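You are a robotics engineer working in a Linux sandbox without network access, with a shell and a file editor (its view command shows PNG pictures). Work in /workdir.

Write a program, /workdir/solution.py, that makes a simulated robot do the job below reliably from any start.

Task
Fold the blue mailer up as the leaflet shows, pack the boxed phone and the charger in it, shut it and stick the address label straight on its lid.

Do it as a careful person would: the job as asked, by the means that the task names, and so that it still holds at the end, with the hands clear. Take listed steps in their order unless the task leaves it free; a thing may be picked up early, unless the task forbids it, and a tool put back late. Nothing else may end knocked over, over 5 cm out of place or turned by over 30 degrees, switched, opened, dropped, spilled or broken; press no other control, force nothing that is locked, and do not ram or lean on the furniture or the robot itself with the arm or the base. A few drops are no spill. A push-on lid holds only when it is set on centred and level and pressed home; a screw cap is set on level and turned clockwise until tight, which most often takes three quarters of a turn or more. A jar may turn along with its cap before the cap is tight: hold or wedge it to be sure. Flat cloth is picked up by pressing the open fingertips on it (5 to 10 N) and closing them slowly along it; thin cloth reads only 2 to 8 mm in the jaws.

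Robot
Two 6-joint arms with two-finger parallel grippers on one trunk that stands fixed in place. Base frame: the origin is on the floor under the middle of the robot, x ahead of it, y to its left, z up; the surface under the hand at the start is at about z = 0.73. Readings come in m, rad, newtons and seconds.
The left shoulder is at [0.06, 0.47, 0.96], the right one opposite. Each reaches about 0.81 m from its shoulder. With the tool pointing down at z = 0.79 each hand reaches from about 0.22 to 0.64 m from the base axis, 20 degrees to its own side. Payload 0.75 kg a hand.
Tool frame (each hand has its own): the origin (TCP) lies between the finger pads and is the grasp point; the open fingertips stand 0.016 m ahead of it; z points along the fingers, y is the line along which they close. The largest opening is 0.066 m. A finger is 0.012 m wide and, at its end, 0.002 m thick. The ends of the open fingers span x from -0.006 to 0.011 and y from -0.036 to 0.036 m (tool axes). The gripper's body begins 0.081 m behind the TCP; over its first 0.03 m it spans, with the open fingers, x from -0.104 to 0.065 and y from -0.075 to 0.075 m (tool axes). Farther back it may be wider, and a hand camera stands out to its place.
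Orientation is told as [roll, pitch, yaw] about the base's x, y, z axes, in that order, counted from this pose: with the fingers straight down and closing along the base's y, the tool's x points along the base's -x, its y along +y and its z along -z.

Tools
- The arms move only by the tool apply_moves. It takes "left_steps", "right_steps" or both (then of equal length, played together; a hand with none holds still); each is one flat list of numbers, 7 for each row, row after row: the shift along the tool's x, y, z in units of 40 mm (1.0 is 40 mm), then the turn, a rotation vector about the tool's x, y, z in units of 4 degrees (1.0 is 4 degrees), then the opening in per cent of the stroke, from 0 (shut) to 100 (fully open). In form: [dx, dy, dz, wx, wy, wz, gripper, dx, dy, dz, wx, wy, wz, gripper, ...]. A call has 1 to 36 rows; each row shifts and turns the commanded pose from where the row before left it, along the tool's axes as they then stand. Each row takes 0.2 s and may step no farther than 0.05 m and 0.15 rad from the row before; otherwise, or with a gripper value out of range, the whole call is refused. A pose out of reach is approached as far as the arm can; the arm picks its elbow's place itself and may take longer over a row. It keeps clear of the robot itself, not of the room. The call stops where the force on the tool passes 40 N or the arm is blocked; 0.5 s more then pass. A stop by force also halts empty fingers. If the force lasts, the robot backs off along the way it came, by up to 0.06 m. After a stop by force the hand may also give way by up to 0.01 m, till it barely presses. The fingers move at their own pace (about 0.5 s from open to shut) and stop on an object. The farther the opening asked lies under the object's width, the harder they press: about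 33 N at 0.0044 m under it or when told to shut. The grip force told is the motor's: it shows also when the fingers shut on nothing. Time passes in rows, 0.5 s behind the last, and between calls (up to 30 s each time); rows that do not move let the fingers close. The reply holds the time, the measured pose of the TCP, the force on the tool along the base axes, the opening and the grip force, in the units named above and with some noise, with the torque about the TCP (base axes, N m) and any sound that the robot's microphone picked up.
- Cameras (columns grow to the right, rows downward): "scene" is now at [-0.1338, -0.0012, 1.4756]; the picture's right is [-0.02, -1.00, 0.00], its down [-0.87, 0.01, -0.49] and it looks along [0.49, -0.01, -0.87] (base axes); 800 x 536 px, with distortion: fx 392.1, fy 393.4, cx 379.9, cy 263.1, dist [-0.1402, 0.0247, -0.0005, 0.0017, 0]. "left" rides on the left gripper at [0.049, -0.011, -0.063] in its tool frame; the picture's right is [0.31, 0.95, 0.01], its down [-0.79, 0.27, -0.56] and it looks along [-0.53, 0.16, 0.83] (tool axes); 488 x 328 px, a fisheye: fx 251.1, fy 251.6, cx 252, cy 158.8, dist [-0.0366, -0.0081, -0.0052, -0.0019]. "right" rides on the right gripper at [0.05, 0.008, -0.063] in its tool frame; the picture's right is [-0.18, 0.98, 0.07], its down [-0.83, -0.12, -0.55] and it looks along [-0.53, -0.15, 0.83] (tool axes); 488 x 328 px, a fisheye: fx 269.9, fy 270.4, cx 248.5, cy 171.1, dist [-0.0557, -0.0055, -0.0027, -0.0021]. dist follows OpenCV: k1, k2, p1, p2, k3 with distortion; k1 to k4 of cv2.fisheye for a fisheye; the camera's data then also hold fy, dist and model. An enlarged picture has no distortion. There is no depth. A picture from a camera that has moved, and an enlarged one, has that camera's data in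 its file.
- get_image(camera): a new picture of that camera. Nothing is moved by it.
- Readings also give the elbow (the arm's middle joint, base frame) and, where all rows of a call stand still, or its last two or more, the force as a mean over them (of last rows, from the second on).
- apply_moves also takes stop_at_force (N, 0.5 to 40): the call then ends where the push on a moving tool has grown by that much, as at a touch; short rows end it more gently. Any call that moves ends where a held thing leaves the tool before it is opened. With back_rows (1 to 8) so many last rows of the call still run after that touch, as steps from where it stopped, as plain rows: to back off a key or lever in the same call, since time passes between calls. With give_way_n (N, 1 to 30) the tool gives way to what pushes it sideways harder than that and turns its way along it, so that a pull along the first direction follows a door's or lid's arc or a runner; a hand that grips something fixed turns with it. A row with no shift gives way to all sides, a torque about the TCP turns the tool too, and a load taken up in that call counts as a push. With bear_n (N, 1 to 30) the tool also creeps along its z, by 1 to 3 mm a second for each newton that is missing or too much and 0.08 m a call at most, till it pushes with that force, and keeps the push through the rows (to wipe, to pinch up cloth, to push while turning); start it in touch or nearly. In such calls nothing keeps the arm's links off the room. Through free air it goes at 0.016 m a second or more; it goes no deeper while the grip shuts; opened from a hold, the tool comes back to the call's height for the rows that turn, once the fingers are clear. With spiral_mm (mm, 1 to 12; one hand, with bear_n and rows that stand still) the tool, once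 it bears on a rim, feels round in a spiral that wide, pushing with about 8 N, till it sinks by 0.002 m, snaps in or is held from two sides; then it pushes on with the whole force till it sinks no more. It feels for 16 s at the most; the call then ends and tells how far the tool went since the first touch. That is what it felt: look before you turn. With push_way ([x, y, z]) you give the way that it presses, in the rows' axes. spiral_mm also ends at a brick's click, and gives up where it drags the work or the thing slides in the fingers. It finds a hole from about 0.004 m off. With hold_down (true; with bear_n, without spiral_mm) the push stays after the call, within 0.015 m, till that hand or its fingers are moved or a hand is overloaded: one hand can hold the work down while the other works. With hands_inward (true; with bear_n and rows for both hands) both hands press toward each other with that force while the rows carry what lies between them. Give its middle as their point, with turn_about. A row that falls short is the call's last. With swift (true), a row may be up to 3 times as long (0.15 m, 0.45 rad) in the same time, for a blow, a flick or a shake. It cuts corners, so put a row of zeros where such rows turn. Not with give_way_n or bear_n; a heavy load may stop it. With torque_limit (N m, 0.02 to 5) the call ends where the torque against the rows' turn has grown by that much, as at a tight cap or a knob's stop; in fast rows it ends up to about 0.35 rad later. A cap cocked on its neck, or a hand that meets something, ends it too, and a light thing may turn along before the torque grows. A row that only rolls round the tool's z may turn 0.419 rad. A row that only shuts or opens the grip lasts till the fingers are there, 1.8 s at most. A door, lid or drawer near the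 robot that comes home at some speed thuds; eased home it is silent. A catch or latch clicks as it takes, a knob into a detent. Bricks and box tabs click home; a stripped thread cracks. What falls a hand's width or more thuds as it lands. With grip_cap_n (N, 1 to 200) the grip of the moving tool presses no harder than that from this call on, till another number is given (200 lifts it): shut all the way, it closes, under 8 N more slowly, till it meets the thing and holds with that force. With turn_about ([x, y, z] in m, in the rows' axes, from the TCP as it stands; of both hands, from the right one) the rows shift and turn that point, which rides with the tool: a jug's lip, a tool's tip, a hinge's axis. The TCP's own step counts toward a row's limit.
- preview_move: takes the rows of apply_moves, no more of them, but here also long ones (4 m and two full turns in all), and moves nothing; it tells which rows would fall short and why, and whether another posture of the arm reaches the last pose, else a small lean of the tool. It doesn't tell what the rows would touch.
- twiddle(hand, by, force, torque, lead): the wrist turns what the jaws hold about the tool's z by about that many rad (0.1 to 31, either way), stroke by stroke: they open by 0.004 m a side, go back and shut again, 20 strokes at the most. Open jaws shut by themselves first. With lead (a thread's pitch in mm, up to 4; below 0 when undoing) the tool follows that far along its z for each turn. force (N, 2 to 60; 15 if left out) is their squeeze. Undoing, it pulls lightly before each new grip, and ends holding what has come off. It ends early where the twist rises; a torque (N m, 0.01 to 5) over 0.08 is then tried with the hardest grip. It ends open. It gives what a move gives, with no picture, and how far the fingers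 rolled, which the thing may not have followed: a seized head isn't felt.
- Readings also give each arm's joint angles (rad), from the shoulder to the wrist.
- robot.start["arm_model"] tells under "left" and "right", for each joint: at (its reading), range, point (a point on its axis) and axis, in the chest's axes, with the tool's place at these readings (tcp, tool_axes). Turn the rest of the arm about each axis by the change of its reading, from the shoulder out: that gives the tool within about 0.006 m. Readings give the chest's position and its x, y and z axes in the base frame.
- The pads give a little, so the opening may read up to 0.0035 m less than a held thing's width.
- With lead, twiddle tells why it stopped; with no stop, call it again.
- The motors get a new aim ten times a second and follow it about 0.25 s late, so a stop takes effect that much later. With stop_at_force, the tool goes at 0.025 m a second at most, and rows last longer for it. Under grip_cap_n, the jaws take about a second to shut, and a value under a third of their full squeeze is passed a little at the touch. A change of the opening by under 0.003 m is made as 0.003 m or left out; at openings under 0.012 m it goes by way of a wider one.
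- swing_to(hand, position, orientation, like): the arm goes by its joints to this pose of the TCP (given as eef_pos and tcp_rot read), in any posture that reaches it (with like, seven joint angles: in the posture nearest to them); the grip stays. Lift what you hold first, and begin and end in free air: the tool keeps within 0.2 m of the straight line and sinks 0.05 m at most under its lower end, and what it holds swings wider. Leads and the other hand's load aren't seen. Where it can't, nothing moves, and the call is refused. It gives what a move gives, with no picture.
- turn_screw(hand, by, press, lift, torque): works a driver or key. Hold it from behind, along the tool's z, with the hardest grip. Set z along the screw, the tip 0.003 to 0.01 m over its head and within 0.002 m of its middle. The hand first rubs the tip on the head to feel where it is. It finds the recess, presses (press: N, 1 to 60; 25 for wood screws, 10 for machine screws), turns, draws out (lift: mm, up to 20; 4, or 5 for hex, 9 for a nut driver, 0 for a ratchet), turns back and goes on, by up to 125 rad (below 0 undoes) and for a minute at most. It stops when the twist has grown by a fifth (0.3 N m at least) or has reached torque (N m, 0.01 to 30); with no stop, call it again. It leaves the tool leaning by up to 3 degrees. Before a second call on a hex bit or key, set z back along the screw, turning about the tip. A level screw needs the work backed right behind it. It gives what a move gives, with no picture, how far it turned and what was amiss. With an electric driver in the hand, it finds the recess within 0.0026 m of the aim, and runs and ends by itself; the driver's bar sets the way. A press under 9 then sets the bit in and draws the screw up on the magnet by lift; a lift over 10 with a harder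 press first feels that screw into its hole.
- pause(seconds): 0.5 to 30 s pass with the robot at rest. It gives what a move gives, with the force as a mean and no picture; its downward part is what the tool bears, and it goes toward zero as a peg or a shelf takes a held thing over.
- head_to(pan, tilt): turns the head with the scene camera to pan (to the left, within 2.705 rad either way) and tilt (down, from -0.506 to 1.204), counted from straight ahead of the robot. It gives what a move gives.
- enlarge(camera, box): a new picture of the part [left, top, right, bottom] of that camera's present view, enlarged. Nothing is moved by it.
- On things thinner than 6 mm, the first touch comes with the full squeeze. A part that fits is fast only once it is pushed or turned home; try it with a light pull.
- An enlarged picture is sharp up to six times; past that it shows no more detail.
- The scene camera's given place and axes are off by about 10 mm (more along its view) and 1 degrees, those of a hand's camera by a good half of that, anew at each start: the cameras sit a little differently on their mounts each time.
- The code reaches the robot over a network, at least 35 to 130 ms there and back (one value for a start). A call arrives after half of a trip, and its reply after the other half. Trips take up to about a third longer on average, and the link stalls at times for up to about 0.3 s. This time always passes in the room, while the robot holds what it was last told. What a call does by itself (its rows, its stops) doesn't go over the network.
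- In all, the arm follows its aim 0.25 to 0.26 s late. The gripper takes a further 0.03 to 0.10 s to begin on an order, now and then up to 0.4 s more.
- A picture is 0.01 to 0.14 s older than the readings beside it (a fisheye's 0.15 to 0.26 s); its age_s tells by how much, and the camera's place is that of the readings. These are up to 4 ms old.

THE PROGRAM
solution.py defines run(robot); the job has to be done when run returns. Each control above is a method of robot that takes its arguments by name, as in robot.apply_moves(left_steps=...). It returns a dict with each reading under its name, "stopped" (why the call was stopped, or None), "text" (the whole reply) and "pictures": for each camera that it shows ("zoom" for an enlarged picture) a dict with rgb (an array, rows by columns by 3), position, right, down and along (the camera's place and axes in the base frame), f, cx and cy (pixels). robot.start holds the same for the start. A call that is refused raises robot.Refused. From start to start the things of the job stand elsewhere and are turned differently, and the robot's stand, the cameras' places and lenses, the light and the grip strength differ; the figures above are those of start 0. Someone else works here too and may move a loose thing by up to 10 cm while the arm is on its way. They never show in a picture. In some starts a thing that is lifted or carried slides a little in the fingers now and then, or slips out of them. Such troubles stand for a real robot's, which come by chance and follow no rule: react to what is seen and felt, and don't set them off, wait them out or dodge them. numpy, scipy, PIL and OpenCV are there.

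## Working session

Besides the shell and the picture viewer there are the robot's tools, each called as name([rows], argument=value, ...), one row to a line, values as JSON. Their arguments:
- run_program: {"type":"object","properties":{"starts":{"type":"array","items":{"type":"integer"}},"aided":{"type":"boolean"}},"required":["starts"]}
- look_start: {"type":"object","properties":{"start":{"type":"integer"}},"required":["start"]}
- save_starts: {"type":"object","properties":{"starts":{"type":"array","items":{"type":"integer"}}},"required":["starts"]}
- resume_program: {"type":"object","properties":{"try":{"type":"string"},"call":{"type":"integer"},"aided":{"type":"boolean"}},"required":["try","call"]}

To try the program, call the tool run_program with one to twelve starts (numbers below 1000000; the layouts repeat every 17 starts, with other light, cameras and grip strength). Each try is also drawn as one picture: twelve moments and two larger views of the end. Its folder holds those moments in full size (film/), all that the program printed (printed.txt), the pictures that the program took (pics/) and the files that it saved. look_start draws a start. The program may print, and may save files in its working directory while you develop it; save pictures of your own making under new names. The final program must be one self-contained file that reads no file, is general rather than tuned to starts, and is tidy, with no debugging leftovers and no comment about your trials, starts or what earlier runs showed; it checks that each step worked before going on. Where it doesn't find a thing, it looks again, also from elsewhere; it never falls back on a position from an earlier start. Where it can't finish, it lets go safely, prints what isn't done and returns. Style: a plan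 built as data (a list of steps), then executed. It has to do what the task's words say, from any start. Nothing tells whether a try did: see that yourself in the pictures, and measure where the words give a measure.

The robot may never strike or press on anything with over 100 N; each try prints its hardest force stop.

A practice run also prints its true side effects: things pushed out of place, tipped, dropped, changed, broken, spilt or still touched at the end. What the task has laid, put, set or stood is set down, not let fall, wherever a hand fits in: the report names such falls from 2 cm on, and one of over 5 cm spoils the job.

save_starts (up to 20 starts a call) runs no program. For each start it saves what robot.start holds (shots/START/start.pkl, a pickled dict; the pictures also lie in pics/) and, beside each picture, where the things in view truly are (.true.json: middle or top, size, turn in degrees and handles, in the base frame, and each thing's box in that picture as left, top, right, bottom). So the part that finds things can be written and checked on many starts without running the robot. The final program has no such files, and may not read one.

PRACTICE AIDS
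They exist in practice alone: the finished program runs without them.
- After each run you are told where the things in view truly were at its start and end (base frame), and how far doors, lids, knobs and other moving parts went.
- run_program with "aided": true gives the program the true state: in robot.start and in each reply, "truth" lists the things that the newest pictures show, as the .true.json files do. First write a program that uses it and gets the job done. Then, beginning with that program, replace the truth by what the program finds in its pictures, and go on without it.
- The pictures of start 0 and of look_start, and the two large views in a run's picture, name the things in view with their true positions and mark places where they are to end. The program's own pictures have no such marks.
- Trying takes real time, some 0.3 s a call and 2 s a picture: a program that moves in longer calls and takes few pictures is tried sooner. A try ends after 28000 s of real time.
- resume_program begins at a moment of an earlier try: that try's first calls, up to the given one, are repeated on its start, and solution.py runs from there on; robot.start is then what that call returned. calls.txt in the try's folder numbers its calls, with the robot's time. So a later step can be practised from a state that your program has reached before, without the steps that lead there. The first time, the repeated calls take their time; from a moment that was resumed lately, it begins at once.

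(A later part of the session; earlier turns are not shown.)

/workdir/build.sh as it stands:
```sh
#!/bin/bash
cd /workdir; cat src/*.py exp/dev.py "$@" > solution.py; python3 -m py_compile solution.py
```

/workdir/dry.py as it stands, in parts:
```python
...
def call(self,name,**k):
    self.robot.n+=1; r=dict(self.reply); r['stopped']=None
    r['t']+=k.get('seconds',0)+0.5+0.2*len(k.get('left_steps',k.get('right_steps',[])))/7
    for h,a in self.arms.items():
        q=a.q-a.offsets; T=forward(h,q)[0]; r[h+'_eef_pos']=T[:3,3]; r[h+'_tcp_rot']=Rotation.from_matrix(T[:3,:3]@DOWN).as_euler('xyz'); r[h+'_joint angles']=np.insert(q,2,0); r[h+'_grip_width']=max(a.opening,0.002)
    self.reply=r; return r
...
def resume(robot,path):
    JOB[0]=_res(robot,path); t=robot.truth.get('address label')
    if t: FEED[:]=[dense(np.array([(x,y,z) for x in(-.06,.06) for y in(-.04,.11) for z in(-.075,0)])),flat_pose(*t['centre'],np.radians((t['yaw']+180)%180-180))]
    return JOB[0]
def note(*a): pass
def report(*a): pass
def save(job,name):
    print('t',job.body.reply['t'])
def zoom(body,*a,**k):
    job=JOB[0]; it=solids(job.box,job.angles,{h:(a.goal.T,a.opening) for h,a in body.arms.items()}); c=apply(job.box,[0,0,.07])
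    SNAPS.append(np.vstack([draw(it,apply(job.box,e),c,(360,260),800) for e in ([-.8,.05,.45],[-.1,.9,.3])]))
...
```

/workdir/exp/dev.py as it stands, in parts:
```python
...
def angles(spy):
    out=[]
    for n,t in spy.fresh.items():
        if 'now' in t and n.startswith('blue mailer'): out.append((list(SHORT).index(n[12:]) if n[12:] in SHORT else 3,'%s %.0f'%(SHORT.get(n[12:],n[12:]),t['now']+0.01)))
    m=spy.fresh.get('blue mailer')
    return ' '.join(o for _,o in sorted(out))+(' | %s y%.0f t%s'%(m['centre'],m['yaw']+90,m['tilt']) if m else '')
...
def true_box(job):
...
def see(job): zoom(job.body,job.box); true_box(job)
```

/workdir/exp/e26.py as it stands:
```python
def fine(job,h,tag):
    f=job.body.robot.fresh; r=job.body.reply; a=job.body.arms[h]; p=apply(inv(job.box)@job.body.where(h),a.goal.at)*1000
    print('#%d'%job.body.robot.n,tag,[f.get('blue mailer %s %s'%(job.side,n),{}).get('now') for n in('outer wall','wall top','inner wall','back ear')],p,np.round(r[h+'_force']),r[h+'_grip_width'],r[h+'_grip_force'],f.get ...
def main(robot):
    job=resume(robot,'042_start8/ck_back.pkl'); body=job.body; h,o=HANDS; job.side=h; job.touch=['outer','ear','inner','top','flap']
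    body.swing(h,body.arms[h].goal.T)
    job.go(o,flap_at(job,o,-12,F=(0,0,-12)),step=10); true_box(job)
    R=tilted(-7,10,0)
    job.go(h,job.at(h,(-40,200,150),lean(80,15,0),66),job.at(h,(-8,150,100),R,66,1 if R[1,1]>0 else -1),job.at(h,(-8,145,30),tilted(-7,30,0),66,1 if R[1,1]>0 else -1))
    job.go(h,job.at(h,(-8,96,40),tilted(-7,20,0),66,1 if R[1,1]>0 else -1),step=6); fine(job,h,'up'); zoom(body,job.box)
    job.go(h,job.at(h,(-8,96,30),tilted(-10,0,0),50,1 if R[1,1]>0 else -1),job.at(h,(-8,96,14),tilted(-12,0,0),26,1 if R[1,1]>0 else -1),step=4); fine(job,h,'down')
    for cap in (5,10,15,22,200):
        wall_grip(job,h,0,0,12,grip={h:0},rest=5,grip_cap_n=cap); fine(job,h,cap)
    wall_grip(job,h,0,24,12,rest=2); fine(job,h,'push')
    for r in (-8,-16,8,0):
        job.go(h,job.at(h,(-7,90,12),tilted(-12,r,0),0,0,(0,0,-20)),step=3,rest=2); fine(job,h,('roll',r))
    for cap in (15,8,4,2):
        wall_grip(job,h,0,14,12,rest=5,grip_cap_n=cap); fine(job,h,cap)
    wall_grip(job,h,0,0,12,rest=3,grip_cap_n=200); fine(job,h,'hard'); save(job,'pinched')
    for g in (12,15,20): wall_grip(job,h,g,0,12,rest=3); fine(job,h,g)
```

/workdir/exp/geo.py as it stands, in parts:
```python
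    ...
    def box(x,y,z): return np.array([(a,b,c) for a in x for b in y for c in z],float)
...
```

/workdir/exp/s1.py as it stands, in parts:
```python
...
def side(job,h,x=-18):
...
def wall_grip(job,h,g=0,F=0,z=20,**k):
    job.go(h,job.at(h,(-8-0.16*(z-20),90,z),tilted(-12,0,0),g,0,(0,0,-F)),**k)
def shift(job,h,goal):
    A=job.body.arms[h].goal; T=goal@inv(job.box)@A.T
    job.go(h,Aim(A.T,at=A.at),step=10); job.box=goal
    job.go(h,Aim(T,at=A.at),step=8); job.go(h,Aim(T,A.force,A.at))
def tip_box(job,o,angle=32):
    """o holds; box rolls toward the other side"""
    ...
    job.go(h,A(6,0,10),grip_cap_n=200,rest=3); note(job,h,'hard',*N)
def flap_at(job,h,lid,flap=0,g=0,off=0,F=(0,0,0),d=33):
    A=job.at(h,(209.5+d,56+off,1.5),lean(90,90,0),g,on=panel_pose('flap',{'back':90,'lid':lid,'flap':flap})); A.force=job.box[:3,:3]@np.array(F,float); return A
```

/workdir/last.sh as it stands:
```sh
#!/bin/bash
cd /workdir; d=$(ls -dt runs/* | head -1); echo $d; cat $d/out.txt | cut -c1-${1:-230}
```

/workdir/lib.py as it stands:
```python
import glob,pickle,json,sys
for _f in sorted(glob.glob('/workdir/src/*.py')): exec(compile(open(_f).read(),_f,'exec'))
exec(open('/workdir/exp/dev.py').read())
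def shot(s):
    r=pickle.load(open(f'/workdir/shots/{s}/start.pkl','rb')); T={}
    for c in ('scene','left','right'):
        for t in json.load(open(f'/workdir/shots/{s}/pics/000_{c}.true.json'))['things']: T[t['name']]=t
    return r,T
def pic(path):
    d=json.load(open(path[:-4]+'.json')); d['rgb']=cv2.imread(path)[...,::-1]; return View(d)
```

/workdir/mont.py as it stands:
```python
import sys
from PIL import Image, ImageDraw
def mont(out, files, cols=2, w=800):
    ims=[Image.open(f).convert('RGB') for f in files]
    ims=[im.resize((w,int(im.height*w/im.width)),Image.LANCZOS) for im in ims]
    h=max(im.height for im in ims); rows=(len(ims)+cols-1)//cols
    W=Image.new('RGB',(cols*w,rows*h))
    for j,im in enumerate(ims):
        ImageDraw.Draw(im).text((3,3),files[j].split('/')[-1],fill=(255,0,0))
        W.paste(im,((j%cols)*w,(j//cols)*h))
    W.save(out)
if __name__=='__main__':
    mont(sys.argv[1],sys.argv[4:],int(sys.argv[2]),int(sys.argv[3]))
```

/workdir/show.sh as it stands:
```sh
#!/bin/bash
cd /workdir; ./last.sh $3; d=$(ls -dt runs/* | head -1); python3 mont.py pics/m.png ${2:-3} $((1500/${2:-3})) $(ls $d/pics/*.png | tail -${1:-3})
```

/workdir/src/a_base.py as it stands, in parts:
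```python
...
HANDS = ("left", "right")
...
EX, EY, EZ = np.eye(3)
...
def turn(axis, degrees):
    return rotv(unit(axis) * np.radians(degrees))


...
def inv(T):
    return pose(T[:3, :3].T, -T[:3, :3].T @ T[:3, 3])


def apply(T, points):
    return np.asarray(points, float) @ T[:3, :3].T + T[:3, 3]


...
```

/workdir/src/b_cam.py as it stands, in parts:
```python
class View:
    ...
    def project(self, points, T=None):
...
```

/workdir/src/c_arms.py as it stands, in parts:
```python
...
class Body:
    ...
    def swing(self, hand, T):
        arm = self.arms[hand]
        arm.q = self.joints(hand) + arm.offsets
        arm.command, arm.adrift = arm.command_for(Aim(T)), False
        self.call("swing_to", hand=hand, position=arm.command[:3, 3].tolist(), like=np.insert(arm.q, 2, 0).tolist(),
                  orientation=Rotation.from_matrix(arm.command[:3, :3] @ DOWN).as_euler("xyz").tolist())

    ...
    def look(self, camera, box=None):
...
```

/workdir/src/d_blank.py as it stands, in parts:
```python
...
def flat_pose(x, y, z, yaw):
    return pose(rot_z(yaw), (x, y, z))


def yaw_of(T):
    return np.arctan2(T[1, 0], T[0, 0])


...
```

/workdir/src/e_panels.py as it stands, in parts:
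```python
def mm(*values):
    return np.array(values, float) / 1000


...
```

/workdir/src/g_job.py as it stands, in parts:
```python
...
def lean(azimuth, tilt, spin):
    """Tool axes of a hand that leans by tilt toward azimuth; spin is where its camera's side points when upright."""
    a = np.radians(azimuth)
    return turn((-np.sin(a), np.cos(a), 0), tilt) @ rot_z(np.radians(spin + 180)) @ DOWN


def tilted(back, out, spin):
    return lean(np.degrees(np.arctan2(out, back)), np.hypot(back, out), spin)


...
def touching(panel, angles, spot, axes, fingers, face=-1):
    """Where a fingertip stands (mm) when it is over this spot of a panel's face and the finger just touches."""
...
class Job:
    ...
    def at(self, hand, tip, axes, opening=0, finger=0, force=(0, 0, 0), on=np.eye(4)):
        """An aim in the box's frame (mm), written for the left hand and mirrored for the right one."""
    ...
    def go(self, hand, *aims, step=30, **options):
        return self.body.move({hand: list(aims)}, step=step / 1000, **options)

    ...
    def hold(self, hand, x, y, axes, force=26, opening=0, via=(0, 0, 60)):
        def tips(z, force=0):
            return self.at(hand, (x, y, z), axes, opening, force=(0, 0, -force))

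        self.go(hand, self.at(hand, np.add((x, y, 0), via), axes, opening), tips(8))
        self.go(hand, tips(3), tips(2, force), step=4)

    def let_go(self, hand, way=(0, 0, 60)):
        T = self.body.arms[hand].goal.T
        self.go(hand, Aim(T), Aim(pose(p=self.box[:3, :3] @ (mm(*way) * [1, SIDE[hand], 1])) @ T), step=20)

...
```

```bash
cd /workdir; ./last.sh
```

```text
runs/044_start8
#279 up [51.8, 47.9, 63.4, 88.5] [ -4.4 106.2  34.2] [ 6.  7. -4.] 0.0659 0.0 2 []
#281 down [50.8, 47.8, None, 88.5] [-6.3 99.7 11.6] [1. 2. 1.] 0.0259 0.0 3 []
#282 5 [51.5, 47.9, None, 88.5] [-7.1 89.7 11.3] [ 2. -2. -4.] 0.0 19.4 4 []
#283 10 [51.5, 47.9, None, 88.5] [-7.  89.7 11.3] [ 3. -3. -3.] 0.0 19.2 4 []
#284 15 [51.5, 47.9, None, 88.5] [-7.  89.7 11.3] [ 2. -3. -4.] 0.0 18.9 4 []
#285 22 [51.5, 47.9, None, 88.5] [-7.  89.7 11.3] [ 2. -1. -4.] 0.0 19.4 4 []
#286 200 [51.5, 47.9, None, 88.5] [-7.  89.7 11.3] [ 2. -2. -3.] 0.0 19.0 4 []
#287 push [51.6, 47.9, None, 88.5] [-12.4  97.6   0.5] [ 3. -2. 20.] 0.0 18.9 4 []
#288 ('roll', -8) [51.7, 47.9, None, 88.5] [-12.7  97.3   0.5] [-2.  4. 12.] 0.0 18.9 4 []
   TEXT 289 the left wrist leant on something, up to 13 N
#289 ('roll', -16) [51.2, 48.0, None, 88.5] [-12.4  97.6   0.8] [-4.  3.  9.] 0.0 19.0 3 []
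   TEXT 290 the left wrist leant on something, up to 13 N
#290 ('roll', 8) [52.2, 48.0, None, 88.5] [-12.6  97.5   0.5] [ 0. -2. 12.] 0.0 19.5 4 []
#291 ('roll', 0) [52.4, 48.0, None, 88.5] [-12.3  97.6   0.4] [-2.  5. 11.] 0.0 19.1 4 []
#292 15 [52.4, 48.0, None, 88.5] [-12.8  96.6   0.9] [-0. -0.  0.] 0.0 19.0 4 []
#293 8 [52.5, 48.0, None, 88.5] [-12.8  96.6   0.9] [-0. -0. -1.] 0.0 19.6 4 []
#294 4 [52.5, 48.0, None, 88.5] [-12.8  96.6   0.9] [-0. -0. -0.] 0.0 19.3 4 []
#295 2 [52.6, 48.0, None, 88.5] [-12.8  96.6   0.9] [-0. -0. -0.] 0.0 19.1 4 []
#296 hard [52.6, 48.0, None, 88.5] [-8.8 92.2  8.2] [-1.  3. -6.] 0.0 19.2 4 []
CHECKPOINT pinched call 296 t 650.5
#297 12 [52.6, 48.0, None, 88.5] [-7.5 92.4  8.7] [-1.  2. -5.] 0.0119 0.1 4 []
#298 15 [52.6, 48.0, None, 88.5] [-7.2 92.   8.7] [ 0. -0. -5.] 0.0151 0.1 4 []
#299 20 [52.6, 48.0, None, 88.5] [-7.2 92.1  8.7] [-2.  4. -5.] 0.0202 0.1 4 []
```

```bash
cd /workdir; python3 - <<'EOF'
s=open('exp/e26.py').read()
a=s.index("def main")
open('exp/dev.py','a').write(s[:a])
open('exp/e26.py','w').write('''def main(robot):
    job=resume(robot,'039_start8/ck_left.pkl'); body=job.body; h,o=HANDS; job.side=h; job.touch=['outer','ear','inner','top']
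    fine(job,h,'start')
    wall_grip(job,h,0,24,20,rest=2); fine(job,h,'push')
    for r in (-8,-14,8,0):
        job.go(h,job.at(h,(-8,90,20),tilted(-12,r,0),0,0,(0,0,-20)),step=3,rest=2); fine(job,h,('roll',r))
    for cap in (15,8,4,2):
        wall_grip(job,h,0,8,20,rest=5,grip_cap_n=cap); fine(job,h,cap)
    wall_grip(job,h,0,0,20,rest=3,grip_cap_n=200); fine(job,h,'hard')
    R=lean(125,62,270)
    def P(z,F=0): return job.at(o,(-36,-88,z),R,0,0,(0,0,-F))
    wall_grip(job,h,12,0,20,rest=3); fine(job,h,12)
    def G(g): return job.at(h,(10,90,20),tilted(-14,12,0),g)
    job.go(h,G(12),step=4); job.go(h,G(0),rest=3); fine(job,h,'moved')
    job.go(o,job.at(o,(-40,150,120),lean(80,15,130)),job.at(o,(-40,100,120),lean(80,30,260)),job.at(o,(-36,0,90),lean(90,62,270)),P(80)); job.go(o,P(66),step=4); zoom(body,job.box)
    for F in (10,20,30): job.go(o,P(62,F),step=3,rest=2); fine(job,o,F)
    for cap in (15,8,4,2):
        job.go(h,G(0),rest=5,grip_cap_n=cap); fine(job,h,cap)
    job.go(h,G(20),rest=5,grip_cap_n=200); fine(job,h,'open')
    job.go(o,P(66),P(80),step=4); fine(job,o,'free'); body.call('pause',seconds=20); fine(job,o,'later')
''')
s=open('dry.py').read().replace("def report(*a): pass\n","def report(*a): pass\ndef fine(*a): pass\n"); open('dry.py','w').write(s)
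EOF
python3 dry.py exp/s1.py exp/e26.py 2>&1| awk '!s[$1$2$3]++'; ./build.sh exp/s1.py exp/e26.py
```

```text
  wall_grip:53 l body 4(lcam/left wing)
  main:6 l body 5(lcam/left wing)
  main:14 l body -9(lcam/left wing)
TROUBLE the right hand can't reach [0.3 0.1 0.8] [ 1.1  0.7  1.8  3.1  0.4 -0.5] [('main', 15), ('go', 45)]
```

```bash
cd /workdir; cat > exp/e26.py <<'EOF'
def main(robot):
    job=resume(robot,'039_start8/ck_left.pkl'); body=job.body; h,o=HANDS; job.side=h; job.touch=['outer','ear','inner','top']
    fine(job,h,'start')
    wall_grip(job,h,0,24,20,rest=2); fine(job,h,'push')
    for r in (-7,8,16,0):
        job.go(h,job.at(h,(-8,90,20),tilted(-13,r,0),0,0,(0,0,-20)),step=3,rest=2); fine(job,h,('roll',r))
    for cap in (10,6,3,1):
        wall_grip(job,h,0,2,20,rest=5,grip_cap_n=cap); fine(job,h,cap)
    wall_grip(job,h,24,0,20,rest=3,grip_cap_n=200); fine(job,h,'open'); wall_grip(job,h,24,0,80)
    R=tilted(-12,0,0)
    job.go(h,job.at(h,(-8,86,80),R),job.at(h,(-8,86,68),R))
    for F in ((0,0,-15),(0,0,-30),(0,-8,-30),(0,6,-30)):
        job.go(h,job.at(h,(-8,86,62),R,force=F),step=3,rest=5); fine(job,h,F)
    job.go(h,job.at(h,(-8,86,63),R),job.at(h,(-8,86,80),R)); fine(job,h,'free')
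    job.go(h,job.at(h,(-30,200,130),lean(80,15,0))); zoom(body,job.box,(0,0.08,0.03),0.07)
    job.go(o,job.at(o,(-30,150,130),lean(80,15,90)),job.at(o,(0,0,110),lean(80,15,90),50),job.at(o,(0,-30,25),lean(90,25,90),40),step=15,rest=2); v=body.look(o)
    u=v.project(apply(job.box,mm(0,86,3))); body.look(o,[u[0]-45,u[1]-30,u[0]+45,u[1]+30]); fine(job,o,'look')
    body.call('pause',seconds=30); fine(job,o,'later')
EOF
python3 dry.py exp/s1.py exp/e26.py 2>&1| awk '!s[$1$2$3]++'; ./build.sh exp/s1.py exp/e26.py
```

```text
  wall_grip:53 l body 4(lcam/left wing)
  main:6 l body 6(lcam/left wing)
  main:11 l body 4(lcam/lid)
  main:13 l body 3(lcam/left wing)
  main:14 l body 3(lcam/left wing)
  main:16 r fing -4(rfinger-1/flap) body -14(rrail/flap)
```

```bash
cd /workdir; sed -i 's/job.at(o,(-30,150,130),lean(80,15,90)),job.at(o,(0,0,110),lean(80,15,90),50),job.at(o,(0,-30,25),lean(90,25,90),40)/job.at(o,(-50,150,130),lean(80,15,90)),job.at(o,(-20,0,110),tilted(-15,8,90),20),job.at(o,(-12,-30,25),tilted(-15,8,90),30)/' exp/e26.py; python3 dry.py exp/s1.py exp/e26.py 2>&1| awk '!s[$1$2$3]++' | tail -2; ./build.sh exp/s1.py exp/e26.py
```

```text
  main:14 l body 3(lcam/left wing)
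  main:16 r fing -0(rfinger+1/front) body 12(rrail/lid)
```

```bash
cd /workdir; sed -i 's/job.at(o,(-12,-30,25),tilted(-15,8,90),30)/job.at(o,(-8,-30,25),tilted(-15,8,90),24)/' exp/e26.py; ./build.sh exp/s1.py exp/e26.py
```

```text
(no output)
```

resume_program(try="039_start8", call=225, aided=true)

```text
start 8: the program ran to its end; ended at 578 s after 24 calls; force stops 0; side effects: none; picture: runs/045_start8/film.png
truly, at the start (base frame, m): blue mailer middle [0.338, 0.002, 0.728], turned -83.0 degrees; boxed phone middle [0.522, 0.42, 0.735], turned -39.0 degrees; blue mailer inside top [0.342, 0.002, 0.73], turned -83.0 degrees; charger middle [0.52, 0.267, 0.736], turned -76.0 degrees; address label middle [0.505, -0.302, 0.802], turned -90.0 degrees; blue mailer left inner wall middle [0.315, 0.188, 0.728], turned to -0.0 degrees (shut 90.0, open 0.0); blue mailer left wall top middle [0.319, 0.156, 0.728], turned to -0.0 degrees (shut 90.0, open 0.0); blue mailer left outer wall middle [0.323, 0.124, 0.728], turned to -0.0 degrees (shut 90.0, open 0.0); blue mailer left back ear middle [0.403, 0.123, 0.728], turned to 0.0 degrees (shut 90.0, open 0.0); blue mailer left lid wing middle [0.484, 0.124, 0.728], turned to 0.0 degrees (shut 90.0, open 0.0); blue mailer left front ear middle [0.245, 0.103, 0.728], turned to -0.0 degrees (shut 90.0, open 0.0); blue mailer back wall middle [0.418, 0.012, 0.728], turned to -0.0 degrees (shut 90.0, open 0.0); blue mailer right front ear middle [0.273, -0.12, 0.728], turned to -0.0 degrees (shut 90.0, open 0.0); blue mailer front wall middle [0.258, -0.008, 0.728], turned to 0.0 degrees (shut 90.0, open 0.0); blue mailer right outer wall middle [0.353, -0.12, 0.728], turned to -0.0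 degrees (shut 90.0, open 0.0); blue mailer lid middle [0.497, 0.021, 0.728], turned to -0.0 degrees (shut 90.0, open 0.0)
truly, at the end (base frame, m): blue mailer middle [0.375, 0.006, 0.728], turned -86.0 degrees; boxed phone middle [0.522, 0.42, 0.735], turned -39.0 degrees; blue mailer inside top [0.379, 0.006, 0.73], turned -86.0 degrees; charger middle [0.52, 0.267, 0.736], turned -76.0 degrees; address label middle [0.505, -0.302, 0.802], turned -90.0 degrees; blue mailer front wall middle [0.323, 0.002, 0.758], turned to 88.5 degrees (shut 90.0, open 0.0); blue mailer left inner wall middle [0.369, 0.092, 0.758], turned to 84.9 degrees (shut 90.0, open 0.0); blue mailer left wall top middle [0.368, 0.096, 0.787], turned to 94.4 degrees (shut 90.0, open 0.0); blue mailer left outer wall middle [0.368, 0.099, 0.758], turned to 89.5 degrees (shut 90.0, open 0.0); blue mailer back wall middle [0.426, 0.01, 0.758], turned to 89.8 degrees (shut 90.0, open 0.0); blue mailer left back ear middle [0.397, 0.098, 0.757], turned to 89.4 degrees (shut 90.0, open 0.0); blue mailer lid middle [0.425, 0.01, 0.837], turned to 1.9 degrees (shut 90.0, open 0.0); blue mailer left lid wing middle [0.417, 0.113, 0.837], turned to 1.6 degrees (shut 90.0, open 0.0); blue mailer right front ear middle [0.352, -0.086, 0.757], turned to 89.7 degrees (shut 90.0, open 0.0); blue mailer right back ear middle [0.41, -0.082, 0.757], turned to 89.4 degrees (shut 90.0, open 0.0); blue mailer right outer wall middle [0.384, -0.117, 0.729], turned to 0.3 degrees (shut 90.0, open 0.0)
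truly, parts that move: blue mailer left inner wall turns from 90 (shut) to 0 (open) degrees: -0 at the start, -0 to 109.5 on the way, 84.9 at the end; blue mailer left wall top turns from 90 (shut) to 0 (open) degrees: -0 at the start, -0 to 95.5 on the way, 94.4 at the end; blue mailer left outer wall turns from 90 (shut) to 0 (open) degrees: -0 at the start, -0 to 90.5 on the way, 89.5 at the end; blue mailer left back ear turns from 90 (shut) to 0 (open) degrees: 0 at the start, 0 to 91.1 on the way, 89.4 at the end; blue mailer left lid wing turns from 90 (shut) to 0 (open) degrees: 0 at the start, 0 to 1.6 on the way, 1.6 at the end; blue mailer left front ear turns from 90 (shut) to 0 (open) degrees: -0 at the start, -0 to 91.1 on the way, 89.5 at the end; blue mailer back wall turns from 90 (shut) to 0 (open) degrees: -0 at the start, -0 to 89.9 on the way, 89.8 at the end; blue mailer right front ear turns from 90 (shut) to 0 (open) degrees: -0 at the start, -0 to 89.8 on the way, 89.7 at the end
```

```bash
cd /workdir; ./show.sh 3
```

```text
runs/045_start8
#225 start [90.0, 70.6, 109.5, 89.5] [-5.9 88.7 21.7] [ 2. -4. 16.] 0.0083 33.2 0 []
#226 push [89.9, 71.3, 108.8, 89.5] [-5.8 89.1 21.8] [ 0. -2. 28.] 0.0083 33.0 0 []
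#227 ('roll', -7) [90.4, 78.5, 101.9, 89.9] [-6.8 90.6 21.3] [ 0.  4. 18.] 0.009 33.0 0 []
#228 ('roll', 8) [89.7, 78.4, 102.0, 89.5] [-6.7 92.7 20.8] [-0. -0. 22.] 0.0083 32.7 7 []
#229 ('roll', 16) [89.7, 78.7, 101.6, 89.5] [-6.5 95.3 20.6] [-1.  2. 21.] 0.0083 32.9 15 []
   TEXT 230 heard: click
#230 ('roll', 0) [89.7, 80.1, 100.3, 89.5] [-6.5 90.4 20.7] [ 0. -0. 16.] 0.0083 32.5 1 [('heard', 'click')]
#231 10 [89.7, 80.4, 100.0, 89.5] [-7.7 92.5 20.5] [-1.  1. -4.] 0.0086 11.5 0 []
#232 6 [89.7, 80.4, 100.0, 89.5] [-7.4 91.2 21.5] [-2.  2. -3.] 0.009 7.4 0 []
#233 3 [89.7, 80.4, 100.0, 89.5] [-7.1 91.4 21.4] [-1. -1. -3.] 0.0094 4.2 0 []
#234 1 [89.7, 80.4, 100.0, 89.5] [-7.1 91.5 21.3] [-1.  2. -3.] 0.0094 3.6 0 []
#235 open [89.6, 79.7, 99.5, 89.5] [-6.1 91.3 22. ] [-1.  0. -3.] 0.0241 0.0 0 []
#238 (0, 0, -15) [90.4, 94.1, 85.2, 90.0] [-9.3 88.7 61.7] [-2.  1. 16.] 0.0 24.7 0 []
#239 (0, 0, -30) [90.3, 94.3, 85.0, 89.8] [-9.2 88.8 61.7] [ 1. -0. 29.] 0.0 24.7 0 []
#240 (0, -8, -30) [90.5, 94.1, 85.3, 91.1] [-9.6 87.5 61.5] [-0. 12. 22.] 0.0 24.6 0 []
#241 (0, 6, -30) [89.5, 95.5, 83.9, 89.4] [-9.1 91.1 61.4] [-3. -1. 38.] 0.0 23.8 2 []
#242 free [89.5, 94.4, 84.9, 89.4] [-7.7 87.1 80.6] [-1.  1. -3.] 0.0 24.4 0 []
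#248 look [89.5, 94.4, 84.9, 89.4] [-6.5 29.1 25. ] [-3. -5.  1.] 0.0234 0.0 0 []
#249 later [89.5, 94.4, 84.9, 89.4] [-6.4 29.2 25.1] [-2. -5.  2.] 0.0234 0.0 0 []
```

View /workdir/pics/m.png

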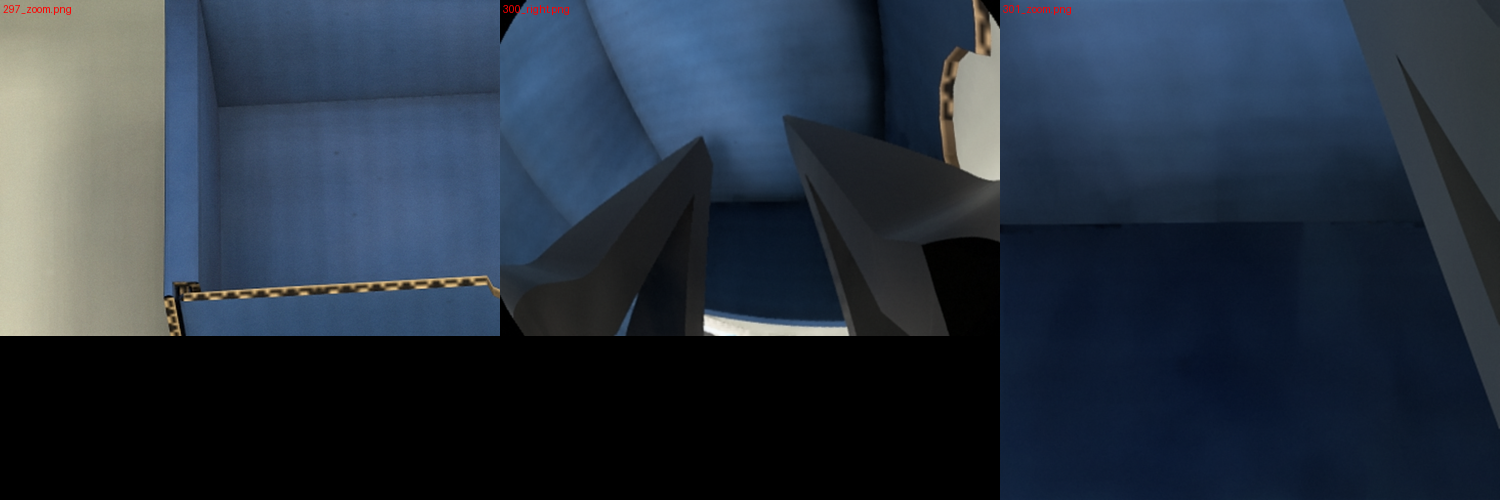

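```bash
cd /workdir
cat >> exp/s1.py <<'EOF'
def lock(job,h):
    job.side=h; job.touch=['outer','ear','inner','top']
    for r in (-9,0,-10,0):
        job.go(h,job.at(h,(-8,90,16),tilted(-13,r,0),0,0,(0,0,-20)),step=3,rest=1); fine(job,h,('roll',r))
    wall_grip(job,h,0,0,16); wall_grip(job,h,24,0,16,rest=2); fine(job,h,'open'); wall_grip(job,h,24,0,80)
    R=tilted(-13,0,0)
    job.go(h,job.at(h,(-10,85,80),R),job.at(h,(-10,85,68),R)); job.go(h,job.at(h,(-10,85,61),R,force=(0,0,-16)),step=3,rest=2)
    job.go(h,job.at(h,(-10,85,62),R),job.at(h,(-10,85,80),R)); fine(job,h,'seated')
def thing(job,name):
    t=job.body.robot.truth[name]; return flat_pose(*t['centre'][:2],job.box[2,3],np.radians(t['yaw'])),np.array(t['size'])*1000
def pack(job,h,name,z):
    P,size=thing(job,name); P=inv(job.box)@P; p=P[:3,3]*1000; spin=(np.degrees(yaw_of(P))-30)%180+30; R=lean(0,0,spin); job.touch=[]; w=size[1]
    job.go(h,job.at(h,p+[0,0,150],R,66),job.at(h,p+[0,0,70],R,66),rest=1); job.body.look(h)
    job.go(h,job.at(h,p+[0,0,25],R,66)); job.go(h,job.at(h,p+[0,0,5],R,66),step=6); job.go(h,job.at(h,p+[0,0,5],R,0),grip={h:0},grip_cap_n=20,rest=6); note(job,h,'grip')
    job.go(h,job.at(h,p+[0,0,40],R),step=10,carrying=True); note(job,h,'lifted'); R=lean(0,0,90)
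    job.go(h,job.at(h,p+[0,0,90],lean(0,0,spin)),job.at(h,(-10,220,90),R),job.at(h,(-4,0,90),R),job.at(h,(-1,0,z+25),R),step=20,carrying=True); note(job,h,'over'); zoom(job.body,job.box)
    job.go(h,job.at(h,(-1,0,z+5),R),step=4,rest=1); note(job,h,'down','LID','FW')
    job.go(h,job.at(h,(-1,0,z+5),R,w+5),grip={h:(w+5)/1000},grip_cap_n=200,rest=2); note(job,h,'open')
    job.go(h,job.at(h,(-1,0,z+25),R,w+8),step=5); job.go(h,job.at(h,(-4,0,90),R,w+8),job.at(h,(-10,220,120),R,66)); see(job); print(job.body.robot.truth[name])
EOF
cat > exp/e25.py <<'EOF'
def main(robot):
    job=resume(robot,'039_start8/ck_left.pkl'); body=job.body; o,h=HANDS; N=('Row','Rwt','Riw','BW','FW'); job.touch=['outer','ear','inner','top']
    lock(job,o); wall_grip(job,o,30,0,80); wall_grip(job,o,24,0,20); wall_grip(job,o,0,0,20,rest=3); wall_grip(job,o,0,10,20)
    shift(job,o,flat_pose(0.36,0.035,job.box[2,3],0.0)); see(job)
    job.hold(h,-20,145,tilted(-4,14,0),14)
    tip_box(job,o,32); job.let_go(h,(0,20,70)); note(job,h,'creased',*N); true_box(job); save(job,'creased')
    side(job,h); job.touch+=['ear']
    wall_grip(job,h,24,0,20,step=3); wall_grip(job,h,24,3,11,step=3); note(job,h,'low',*N)
    wall_grip(job,h,0,0,12,step=3,rest=4); note(job,h,'hard',*N)
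    lock(job,h)
    job.go(h,job.at(h,(-20,170,150),lean(80,15,0),40)); body.swing(h,body.arms[h].goal.T); see(job)
    report(body,job.box,'side'); save(job,'sides')
    N=('LID','TF','BW'); job.touch=['flap']
    job.go(h,job.at(h,(-10,200,170),lean(80,15,120),40),job.at(h,(30,170,190),lean(70,45,260),40),flap_at(job,h,0,0,40,50),flap_at(job,h,0,0,40),step=20)
    job.go(h,flap_at(job,h,0),rest=3); note(job,h,'pinch',*N)
    for a in (-20,-40,-60,-36):
        job.angles['lid']=a; job.go(h,flap_at(job,h,a),step=12); note(job,h,a,*N)
    job.touch=['outer','ear','inner','top']
    wall_grip(job,o,0,0,20); wall_grip(job,o,24,0,20,rest=2); wall_grip(job,o,24,0,80); job.go(o,job.at(o,(-20,250,150),lean(80,15,90),66)); body.swing(o,body.arms[o].goal.T); see(job)
    report(body,job.box,'back'); save(job,'back')
    pack(job,o,'boxed phone',3); pack(job,o,'charger',20); save(job,'packed')
EOF
python3 dry.py exp/s1.py exp/e25.py 2>&1| awk '!s[$1$2$3]++'; ./build.sh exp/s1.py exp/e25.py
```

```text
  lock:78 l body 5(lcam/left wing)
  wall_grip:53 l body 4(lcam/left wing)
  lock:81 l body 6(lcam/left wing)
  lock:82 l body 6(lcam/left wing)
  shift:56 l body 4(lcam/left wing)
  shift:57 l body 1(lcam/lid)
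  tip_box:64 l body 2(lcam/flap)
  tip_box:66 l body 3(lcam/flap)
t 542.0
  side:50 r body 6(rcam/flap)
  wall_grip:53 r body 5(rcam/right wing)
  lock:78 r hands 11(rrail/rail) body 5(rcam/right wing)
  lock:78 r body 6(rcam/right wing)
  lock:81 r body 7(rcam/right wing)
  lock:82 r body 7(rcam/right wing)
t 580.5000000000001
  main:17 r feed 5(rmotor)
t 608.1
  pack:91 l body 5(lrail/lid)
  pack:92 l fing 1(lfinger+1/lid) body 5(lrail/lid)
  pack:93 l fing 2(lfinger+1/lid) body 8(lrail/lid)
{'name': 'boxed phone', 'centre': [0.522, 0.42, 0.735], 'size': [0.132, 0.056, 0.017], 'yaw': -39.0, 'tilt': 0, 'foot_top_z': [0.727, 0.744]}
{'name': 'charger', 'centre': [0.52, 0.267, 0.736], 'size': [0.054, 0.039, 0.018], 'yaw': -76.0, 'tilt': 0, 'foot_top_z': [0.727, 0.745]}
t 658.8999999999996
```

resume_program(try="039_start8", call=225, aided=true)

```text
start 8: the program ran to its end; ended at 672 s after 96 calls; force stops 0; side effects: post box flap is still touched; picture: runs/046_start8/film.png
truly, at the start (base frame, m): blue mailer middle [0.338, 0.002, 0.728], turned -83.0 degrees; boxed phone middle [0.522, 0.42, 0.735], turned -39.0 degrees; blue mailer inside top [0.342, 0.002, 0.73], turned -83.0 degrees; charger middle [0.52, 0.267, 0.736], turned -76.0 degrees; address label middle [0.505, -0.302, 0.802], turned -90.0 degrees; blue mailer left inner wall middle [0.315, 0.188, 0.728], turned to -0.0 degrees (shut 90.0, open 0.0); blue mailer left wall top middle [0.319, 0.156, 0.728], turned to -0.0 degrees (shut 90.0, open 0.0); blue mailer left outer wall middle [0.323, 0.124, 0.728], turned to -0.0 degrees (shut 90.0, open 0.0); blue mailer left back ear middle [0.403, 0.123, 0.728], turned to 0.0 degrees (shut 90.0, open 0.0); blue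 mailer left lid wing middle [0.484, 0.124, 0.728], turned to 0.0 degrees (shut 90.0, open 0.0); blue mailer left front ear middle [0.245, 0.103, 0.728], turned to -0.0 degrees (shut 90.0, open 0.0); blue mailer back wall middle [0.418, 0.012, 0.728], turned to -0.0 degrees (shut 90.0, open 0.0); blue mailer right front ear middle [0.273, -0.12, 0.728], turned to -0.0 degrees (shut 90.0, open 0.0); blue mailer front wall middle [0.258, -0.008, 0.728], turned to 0.0 degrees (shut 90.0, open 0.0); blue mailer right outer wall middle [0.353, -0.12, 0.728], turned to -0.0 degrees (shut 90.0, open 0.0); blue mailer lid middle [0.497, 0.021, 0.728], turned to -0.0 degrees (shut 90.0, open 0.0)
truly, at the end (base frame, m): blue mailer middle [0.364, 0.039, 0.729], turned -88.0 degrees; boxed phone middle [0.364, 0.04, 0.739], turned -89.0 degrees; blue mailer inside top [0.368, 0.039, 0.73], turned -88.0 degrees; charger middle [0.363, 0.037, 0.756], turned -88.0 degrees; address label middle [0.505, -0.302, 0.802], turned -90.0 degrees; blue mailer tuck flap middle [0.488, 0.043, 0.892], turned to -1.7 degrees (shut 90.0, open 0.0); blue mailer right lid wing middle [0.448, -0.062, 0.829], turned to 0.4 degrees (shut 90.0, open 0.0); blue mailer lid middle [0.445, 0.041, 0.829], turned to -31.3 degrees (shut 90.0, open 0.0); blue mailer left wall top middle [0.362, 0.129, 0.788], turned to 92.4 degrees (shut 90.0, open 0.0); blue mailer left lid wing middle [0.442, 0.145, 0.829], turned to 1.6 degrees (shut 90.0, open 0.0); blue mailer left outer wall middle [0.361, 0.132, 0.758], turned to 89.5 degrees (shut 90.0, open 0.0); blue mailer right wall top middle [0.367, -0.051, 0.788], turned to 93.9 degrees (shut 90.0, open 0.0); blue mailer left front ear middle [0.332, 0.128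, 0.757], turned to 89.4 degrees (shut 90.0, open 0.0); blue mailer left inner wall middle [0.362, 0.125, 0.759], turned to 86.9 degrees (shut 90.0, open 0.0); blue mailer back wall middle [0.417, 0.04, 0.758], turned to 88.2 degrees (shut 90.0, open 0.0); blue mailer right inner wall middle [0.367, -0.048, 0.759], turned to 85.3 degrees (shut 90.0, open 0.0)
truly, parts that move: blue mailer left inner wall turns from 90 (shut) to 0 (open) degrees: -0 at the start, -0 to 109.5 on the way, 86.9 at the end; blue mailer left wall top turns from 90 (shut) to 0 (open) degrees: -0 at the start, -0 to 94.6 on the way, 92.4 at the end; blue mailer left outer wall turns from 90 (shut) to 0 (open) degrees: -0 at the start, -0 to 90.4 on the way, 89.5 at the end; blue mailer left back ear turns from 90 (shut) to 0 (open) degrees: 0 at the start, 0 to 89.9 on the way, 89.4 at the end; blue mailer left lid wing turns from 90 (shut) to 0 (open) degrees: 0 at the start, 0 to 1.6 on the way, 1.6 at the end; blue mailer left front ear turns from 90 (shut) to 0 (open) degrees: -0 at the start, -0 to 90 on the way, 89.4 at the end; blue mailer back wall turns from 90 (shut) to 0 (open) degrees: -0 at the start, -0 to 89.9 on the way, 88.2 at the end; blue mailer right front ear turns from 90 (shut) to 0 (open) degrees: -0 at the start, -0 to 90.7 on the way, 89.4 at the end
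```

```bash
cd /workdir; ./show.sh 6 3 170 | tail -n +19
```

```text
#260 90 [-16 -47  59] e[-2.6 -0.1 -5.1] F[-2 -3  2] q5 0.5 g50.0 90/75/19/90/90/90 [0.36, 0.037, 0.728] y1 t0
#261 120 [-15 -50  39] e[-3.6  1.5 -3.1] F[-3 -5  3] q5 0.8 g44.3 90/99/20/90/90/90 [0.36, 0.037, 0.728] y1 t0
#262 160 [-10 -70  30] e[-0.8  2.   6. ] F[-2 -4  9] q5 0.8 g22.7 90/99/56/90/90/90 [0.361, 0.038, 0.728] y1 t0
#264 175 [ -9 -77  29] e[-0.6  5.1  8. ] F[ 0 -1  7] q5 0.8 g18.4 89/95/66/90/90/90 [0.362, 0.039, 0.728] y1 t0
#266 low [ -8 -82  18] e[-1.1  7.6  6.7] F[-2  2  9] q5 0.8 g25.2 89/98/62/90/89 [0.362, 0.039, 0.728] y1 t0
#267 hard [ -6 -88  19] e[0.8 2.  7. ] F[ 0 -1  0] q5 0.8 g8.3 90/70/111/90/89 [0.363, 0.039, 0.728] y1 t0
   TEXT 268 heard: click
#268 ('roll', -9) [90.4, 80.8, 99.6, 89.9] [ -5.9 -88.7  18.2] [-1. -8. 22.] 0.0097 32.6 0 [('heard', 'click')]
#269 ('roll', 0) [89.7, 80.9, 99.5, 89.5] [ -5.5 -88.   17.5] [ 4.  4. 20.] 0.0083 33.0 0 []
#270 ('roll', -10) [90.4, 90.6, 89.9, 89.9] [ -6.  -89.2  16.4] [-3. -8. 21.] 0.0108 32.6 0 []
#271 ('roll', 0) [89.6, 90.6, 89.9, 89.4] [ -5.8 -88.2  15.8] [ 3.  5. 18.] 0.0083 33.1 0 []
#273 open [89.5, 89.7, 89.6, 89.4] [ -7.2 -88.1  16.6] [ 2.  1. -3.] 0.0245 0.1 0 []
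#277 seated [89.5, 94.1, 85.2, 89.4] [-10.8 -85.3  77.3] [-1. -1. -3.] 0.0 24.3 0 []
#280 side  L tip[-9.  88.8 21.6] e[1.9 2.6 2. ] F[-1  1 18] R tip[ -26.1 -171.3  150. ] e[-0.8  0.2 -0.1] F[-2 -2 -1] FW 89 BW 90 LID 2 Lfe 90 Lbe 90 Low 90 Lwt 94 Liw 87
CHECKPOINT sides call 280 t 586.5
#283 pinch [ 54 -57 192] e[ 2. -1. -1.] F[-2 -3  3] q5 1.2 g1.8 -1/1/90 [0.362, 0.039, 0.729] y1 t0
#284 -20 [ 97 -56 185] e[ 0.6 -0.2  0.7] F[-5 -5  3] q5 1.2 g1.8 -15/-1/87 [0.363, 0.039, 0.729] y1 t0
#285 -40 [138 -56 163] e[ 1.5 -0.2  1.8] F[-7 -4  4] q5 1.2 g1.8 -34/-2/86 [0.363, 0.039, 0.729] y1 t0
#286 -60 [167 -57 131] e[ 0.7 -1.   4.5] F[-5 -5  4] q5 1.2 g1.8 -53/-3/86 [0.363, 0.039, 0.728] y1 t0
#287 -36 [130 -56 168] e[ 1.2 -0.5  0.4] F[ 5  4 -1] q5 1.2 g1.8 -33/-0/88 [0.363, 0.039, 0.729] y1 t0
#293 back  L tip[-20.  248.  149.6] e[-0.3  0.1 -0.9] F[-4  2  0] R tip[128.6 -57.2 166.6] e[ 1.3 -0.6  1. ] F[5 2 0] FW 92 BW 89 LID -30 TF -1 Low 90 Lwt 93 Lwg 2 Rfe 89
CHECKPOINT back call 293 t 616.5
#298 grip [166 378   6] e[-0.3  1.   0.7] F[4 0 3] q5 0.9 g55.4  [0.363, 0.039, 0.731] y1 t3
#299 lifted [166 378  38] e[-1.   0.9 -1.6] F[ 1  0 -5] q5 0.9 g55.4  [0.363, 0.039, 0.731] y1 t3
#301 over [ 0  3 26] e[ 0.6  2.5 -2.5] F[0 1 1] q5 1.1 g55.4  [0.363, 0.039, 0.731] y1 t3
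#303 down [1 3 8] e[1.6 3.2 0.4] F[-1  5  6] q5 1.0 g55.4 -33/89 [0.363, 0.039, 0.728] y2 t0
#304 open [1 3 9] e[2.3 3.1 0.6] F[ 3 -3  2] q5 1.0 g59.8  [0.363, 0.039, 0.728] y2 t0
{'name': 'boxed phone', 'centre': [0.363, 0.04, 0.74], 'size': [0.132, 0.056, 0.017], 'yaw': -89.0, 'tilt': 1, 'foot_top_z': [0.73, 0.749]}
#312 grip [164 225   2] e[-0.8  2.3 -2.5] F[-1  2  1] q5 1.0 g37.8  [0.363, 0.039, 0.729] y2 t1
#313 lifted [164 225  37] e[-0.3  2.6 -2.7] F[ 0 -1 -3] q5 1.0 g37.8  [0.363, 0.039, 0.729] y2 t1
#315 over [ 0  1 44] e[ 1.5  1.  -0.6] F[ 2 -2  2] q5 1.1 g37.4  [0.363, 0.039, 0.729] y2 t1
#317 down [ 1  1 24] e[ 1.7  1.4 -1.2] F[1 0 1] q5 1.1 g37.4 -32/89 [0.363, 0.039, 0.729] y2 t1
#318 open [ 1  2 23] e[ 1.5  1.7 -1.9] F[ 1 -2  2] q5 1.1 g43.6  [0.364, 0.039, 0.729] y2 t1
{'name': 'charger', 'centre': [0.363, 0.037, 0.756], 'size': [0.054, 0.039, 0.018], 'yaw': -88.0, 'tilt': 0, 'foot_top_z': [0.747, 0.766]}
CHECKPOINT packed call 321 t 671.5
```

View /workdir/pics/m.png

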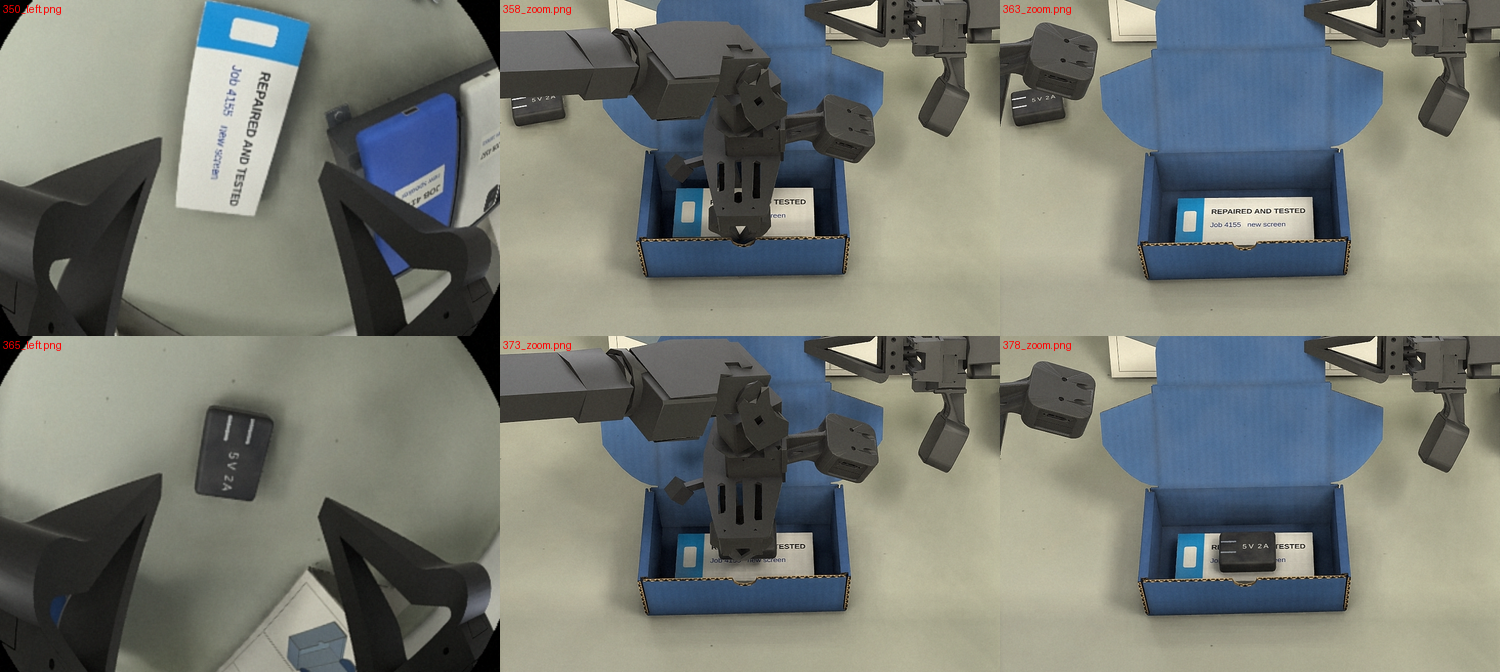

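```bash
cd /workdir
cat >> exp/s1.py <<'EOF'
def wing(job,h,top=155,hold=4):
    N=(h[0].upper()+'wg','LID','TF'); job.touch=[h+' wing']
    def A(a,F=3,off=0,out=0):
        R=lean(np.interp(a,[0,60,150],[75,90,108]),72,180)
        p,n=touching('left wing',{'back':90,'left wing':a},(165,122),R,[-1,1]); return job.at(h,p-n*off-R[:,2]*out,R,0,0,F*n)
    job.go(h,A(0,0,14,50),A(0,0,14),step=20)
    for aa in ((0,20,40),(60,80,100),(120,140,top)):
        job.angles[h+' wing']=aa[-1]; job.go(h,*map(A,aa),step=8); note(job,h,aa[-1],*N)
    zoom(job.body,job.box); job.body.call('pause',seconds=hold); job.angles[h+' wing']=90
    job.go(h,A(135,0),A(110,0),A(90,0),A(90,0,0,40),step=12); note(job,h,'free',*N)
EOF
cat > exp/e27.py <<'EOF'
def main(robot):
    job=resume(robot,'046_start8/ck_packed.pkl'); body=job.body; L,R=HANDS; N=('LID','TF','BW'); job.touch=['flap']; F=(0,0,-6)
    job.angles['lid']=0; job.go(R,flap_at(job,R,-15),flap_at(job,R,0,F=F),step=12); note(job,R,0,*N)
    for aa in ((20,40,60),(80,100,120),(135,),(147,)):
        job.angles['flap']=aa[-1]; job.go(R,*[flap_at(job,R,0,a,F=F) for a in aa],step=12); note(job,R,aa[-1],*N)
    zoom(body,job.box)
    job.go(L,job.at(L,(20,220,150),lean(70,30,150),0),job.at(L,(60,200,140),lean(75,72,180),0)); body.call('pause',seconds=8)
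    job.angles['flap']=75; job.go(R,*[flap_at(job,R,0,a,F=F) for a in (125,100,75)],step=12); note(job,R,75,*N); true_box(job); save(job,'flap')
    wing(job,L); job.touch=['flap']
    job.go(L,flap_at(job,L,0,75,16,60),flap_at(job,L,0,75,16),step=15); job.go(L,flap_at(job,L,0,75),rest=2); note(job,L,'pinch',*N); zoom(body,job.box)
    job.go(R,flap_at(job,R,0,75),flap_at(job,R,0,75,16),rest=1); job.go(R,flap_at(job,R,0,75,16,60),job.at(R,(40,190,160),lean(75,72,180),0)); job.go(L,flap_at(job,L,0,75,F=F))
    wing(job,R); see(job); job.touch=['flap']; save(job,'wings')
    for l in (20,40,55):
        job.angles['lid']=l; job.go(L,flap_at(job,L,l,85),step=10); note(job,L,l,*N,'Lwg','Rwg')
    zoom(body,job.box); save(job,'ajar')
EOF
python3 dry.py exp/s1.py exp/e27.py 2>&1| awk '!s[$1$2$3$4]++'; ./build.sh exp/s1.py exp/e27.py
```

```text
  main:5 r fing -3(rfinger-1/right wing)
  main:5 r fing -6(rfinger-1/right wing)
  main:5 r fing -8(rfinger-1/right wing)
  main:8 r fing -6(rfinger-1/right wing)
t 701.1
  main:10 l fing 1(lfinger+1/left wing)
  wing:99 r feed 10(rrail)
t 744.4000000000002
  main:14 l fing -0(lfinger+1/lid)
  main:14 l fing -5(lfinger+1/lid)
t 748.3000000000002
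```

```bash
cd /workdir; python3 - <<'EOF'
s=open('exp/s1.py').read()
s=s.replace("F=(0,0,0),d=33):\n    A=job.at(h,(209.5+d,56+off,1.5),lean(90,90,0),g,","F=(0,0,0),d=33):\n    A=job.at(h,(209.5+d+0.14*off,57+off,1.5),turn(EZ,-8)@lean(90,90,0),g,")
open('exp/s1.py','w').write(s)
EOF
python3 dry.py exp/s1.py exp/e27.py 2>&1| awk '!s[$1$2$3$4]++'; ./build.sh exp/s1.py exp/e27.py
```

```text
  main:5 r fing 3(rfinger-1/right wing)
  main:5 r fing -1(rfinger-1/right wing)
  main:5 r fing -5(rfinger-1/right wing)
  main:8 r fing -2(rfinger-1/right wing)
t 701.1
  wing:99 r feed 10(rrail)
t 744.8000000000002
  main:14 l fing -0(lfinger+1/lid)
  main:14 l fing 3(lfinger+1/left outer)
t 748.7000000000002
```

```bash
cd /workdir; python3 - <<'EOF'
s=open('exp/e27.py').read()
s=s.replace("    job.angles['lid']=0; job.go(R,flap_at(job,R,-15)","    job.go(R,flap_at(job,R,-30,0,30),grip={R:.03},step=3); job.go(R,flap_at(job,R,-30),rest=3)\n    job.angles['lid']=0; job.go(R,flap_at(job,R,-15)")
open('exp/e27.py','w').write(s)
EOF
./build.sh exp/s1.py exp/e27.py
```

```text
(no output)
```

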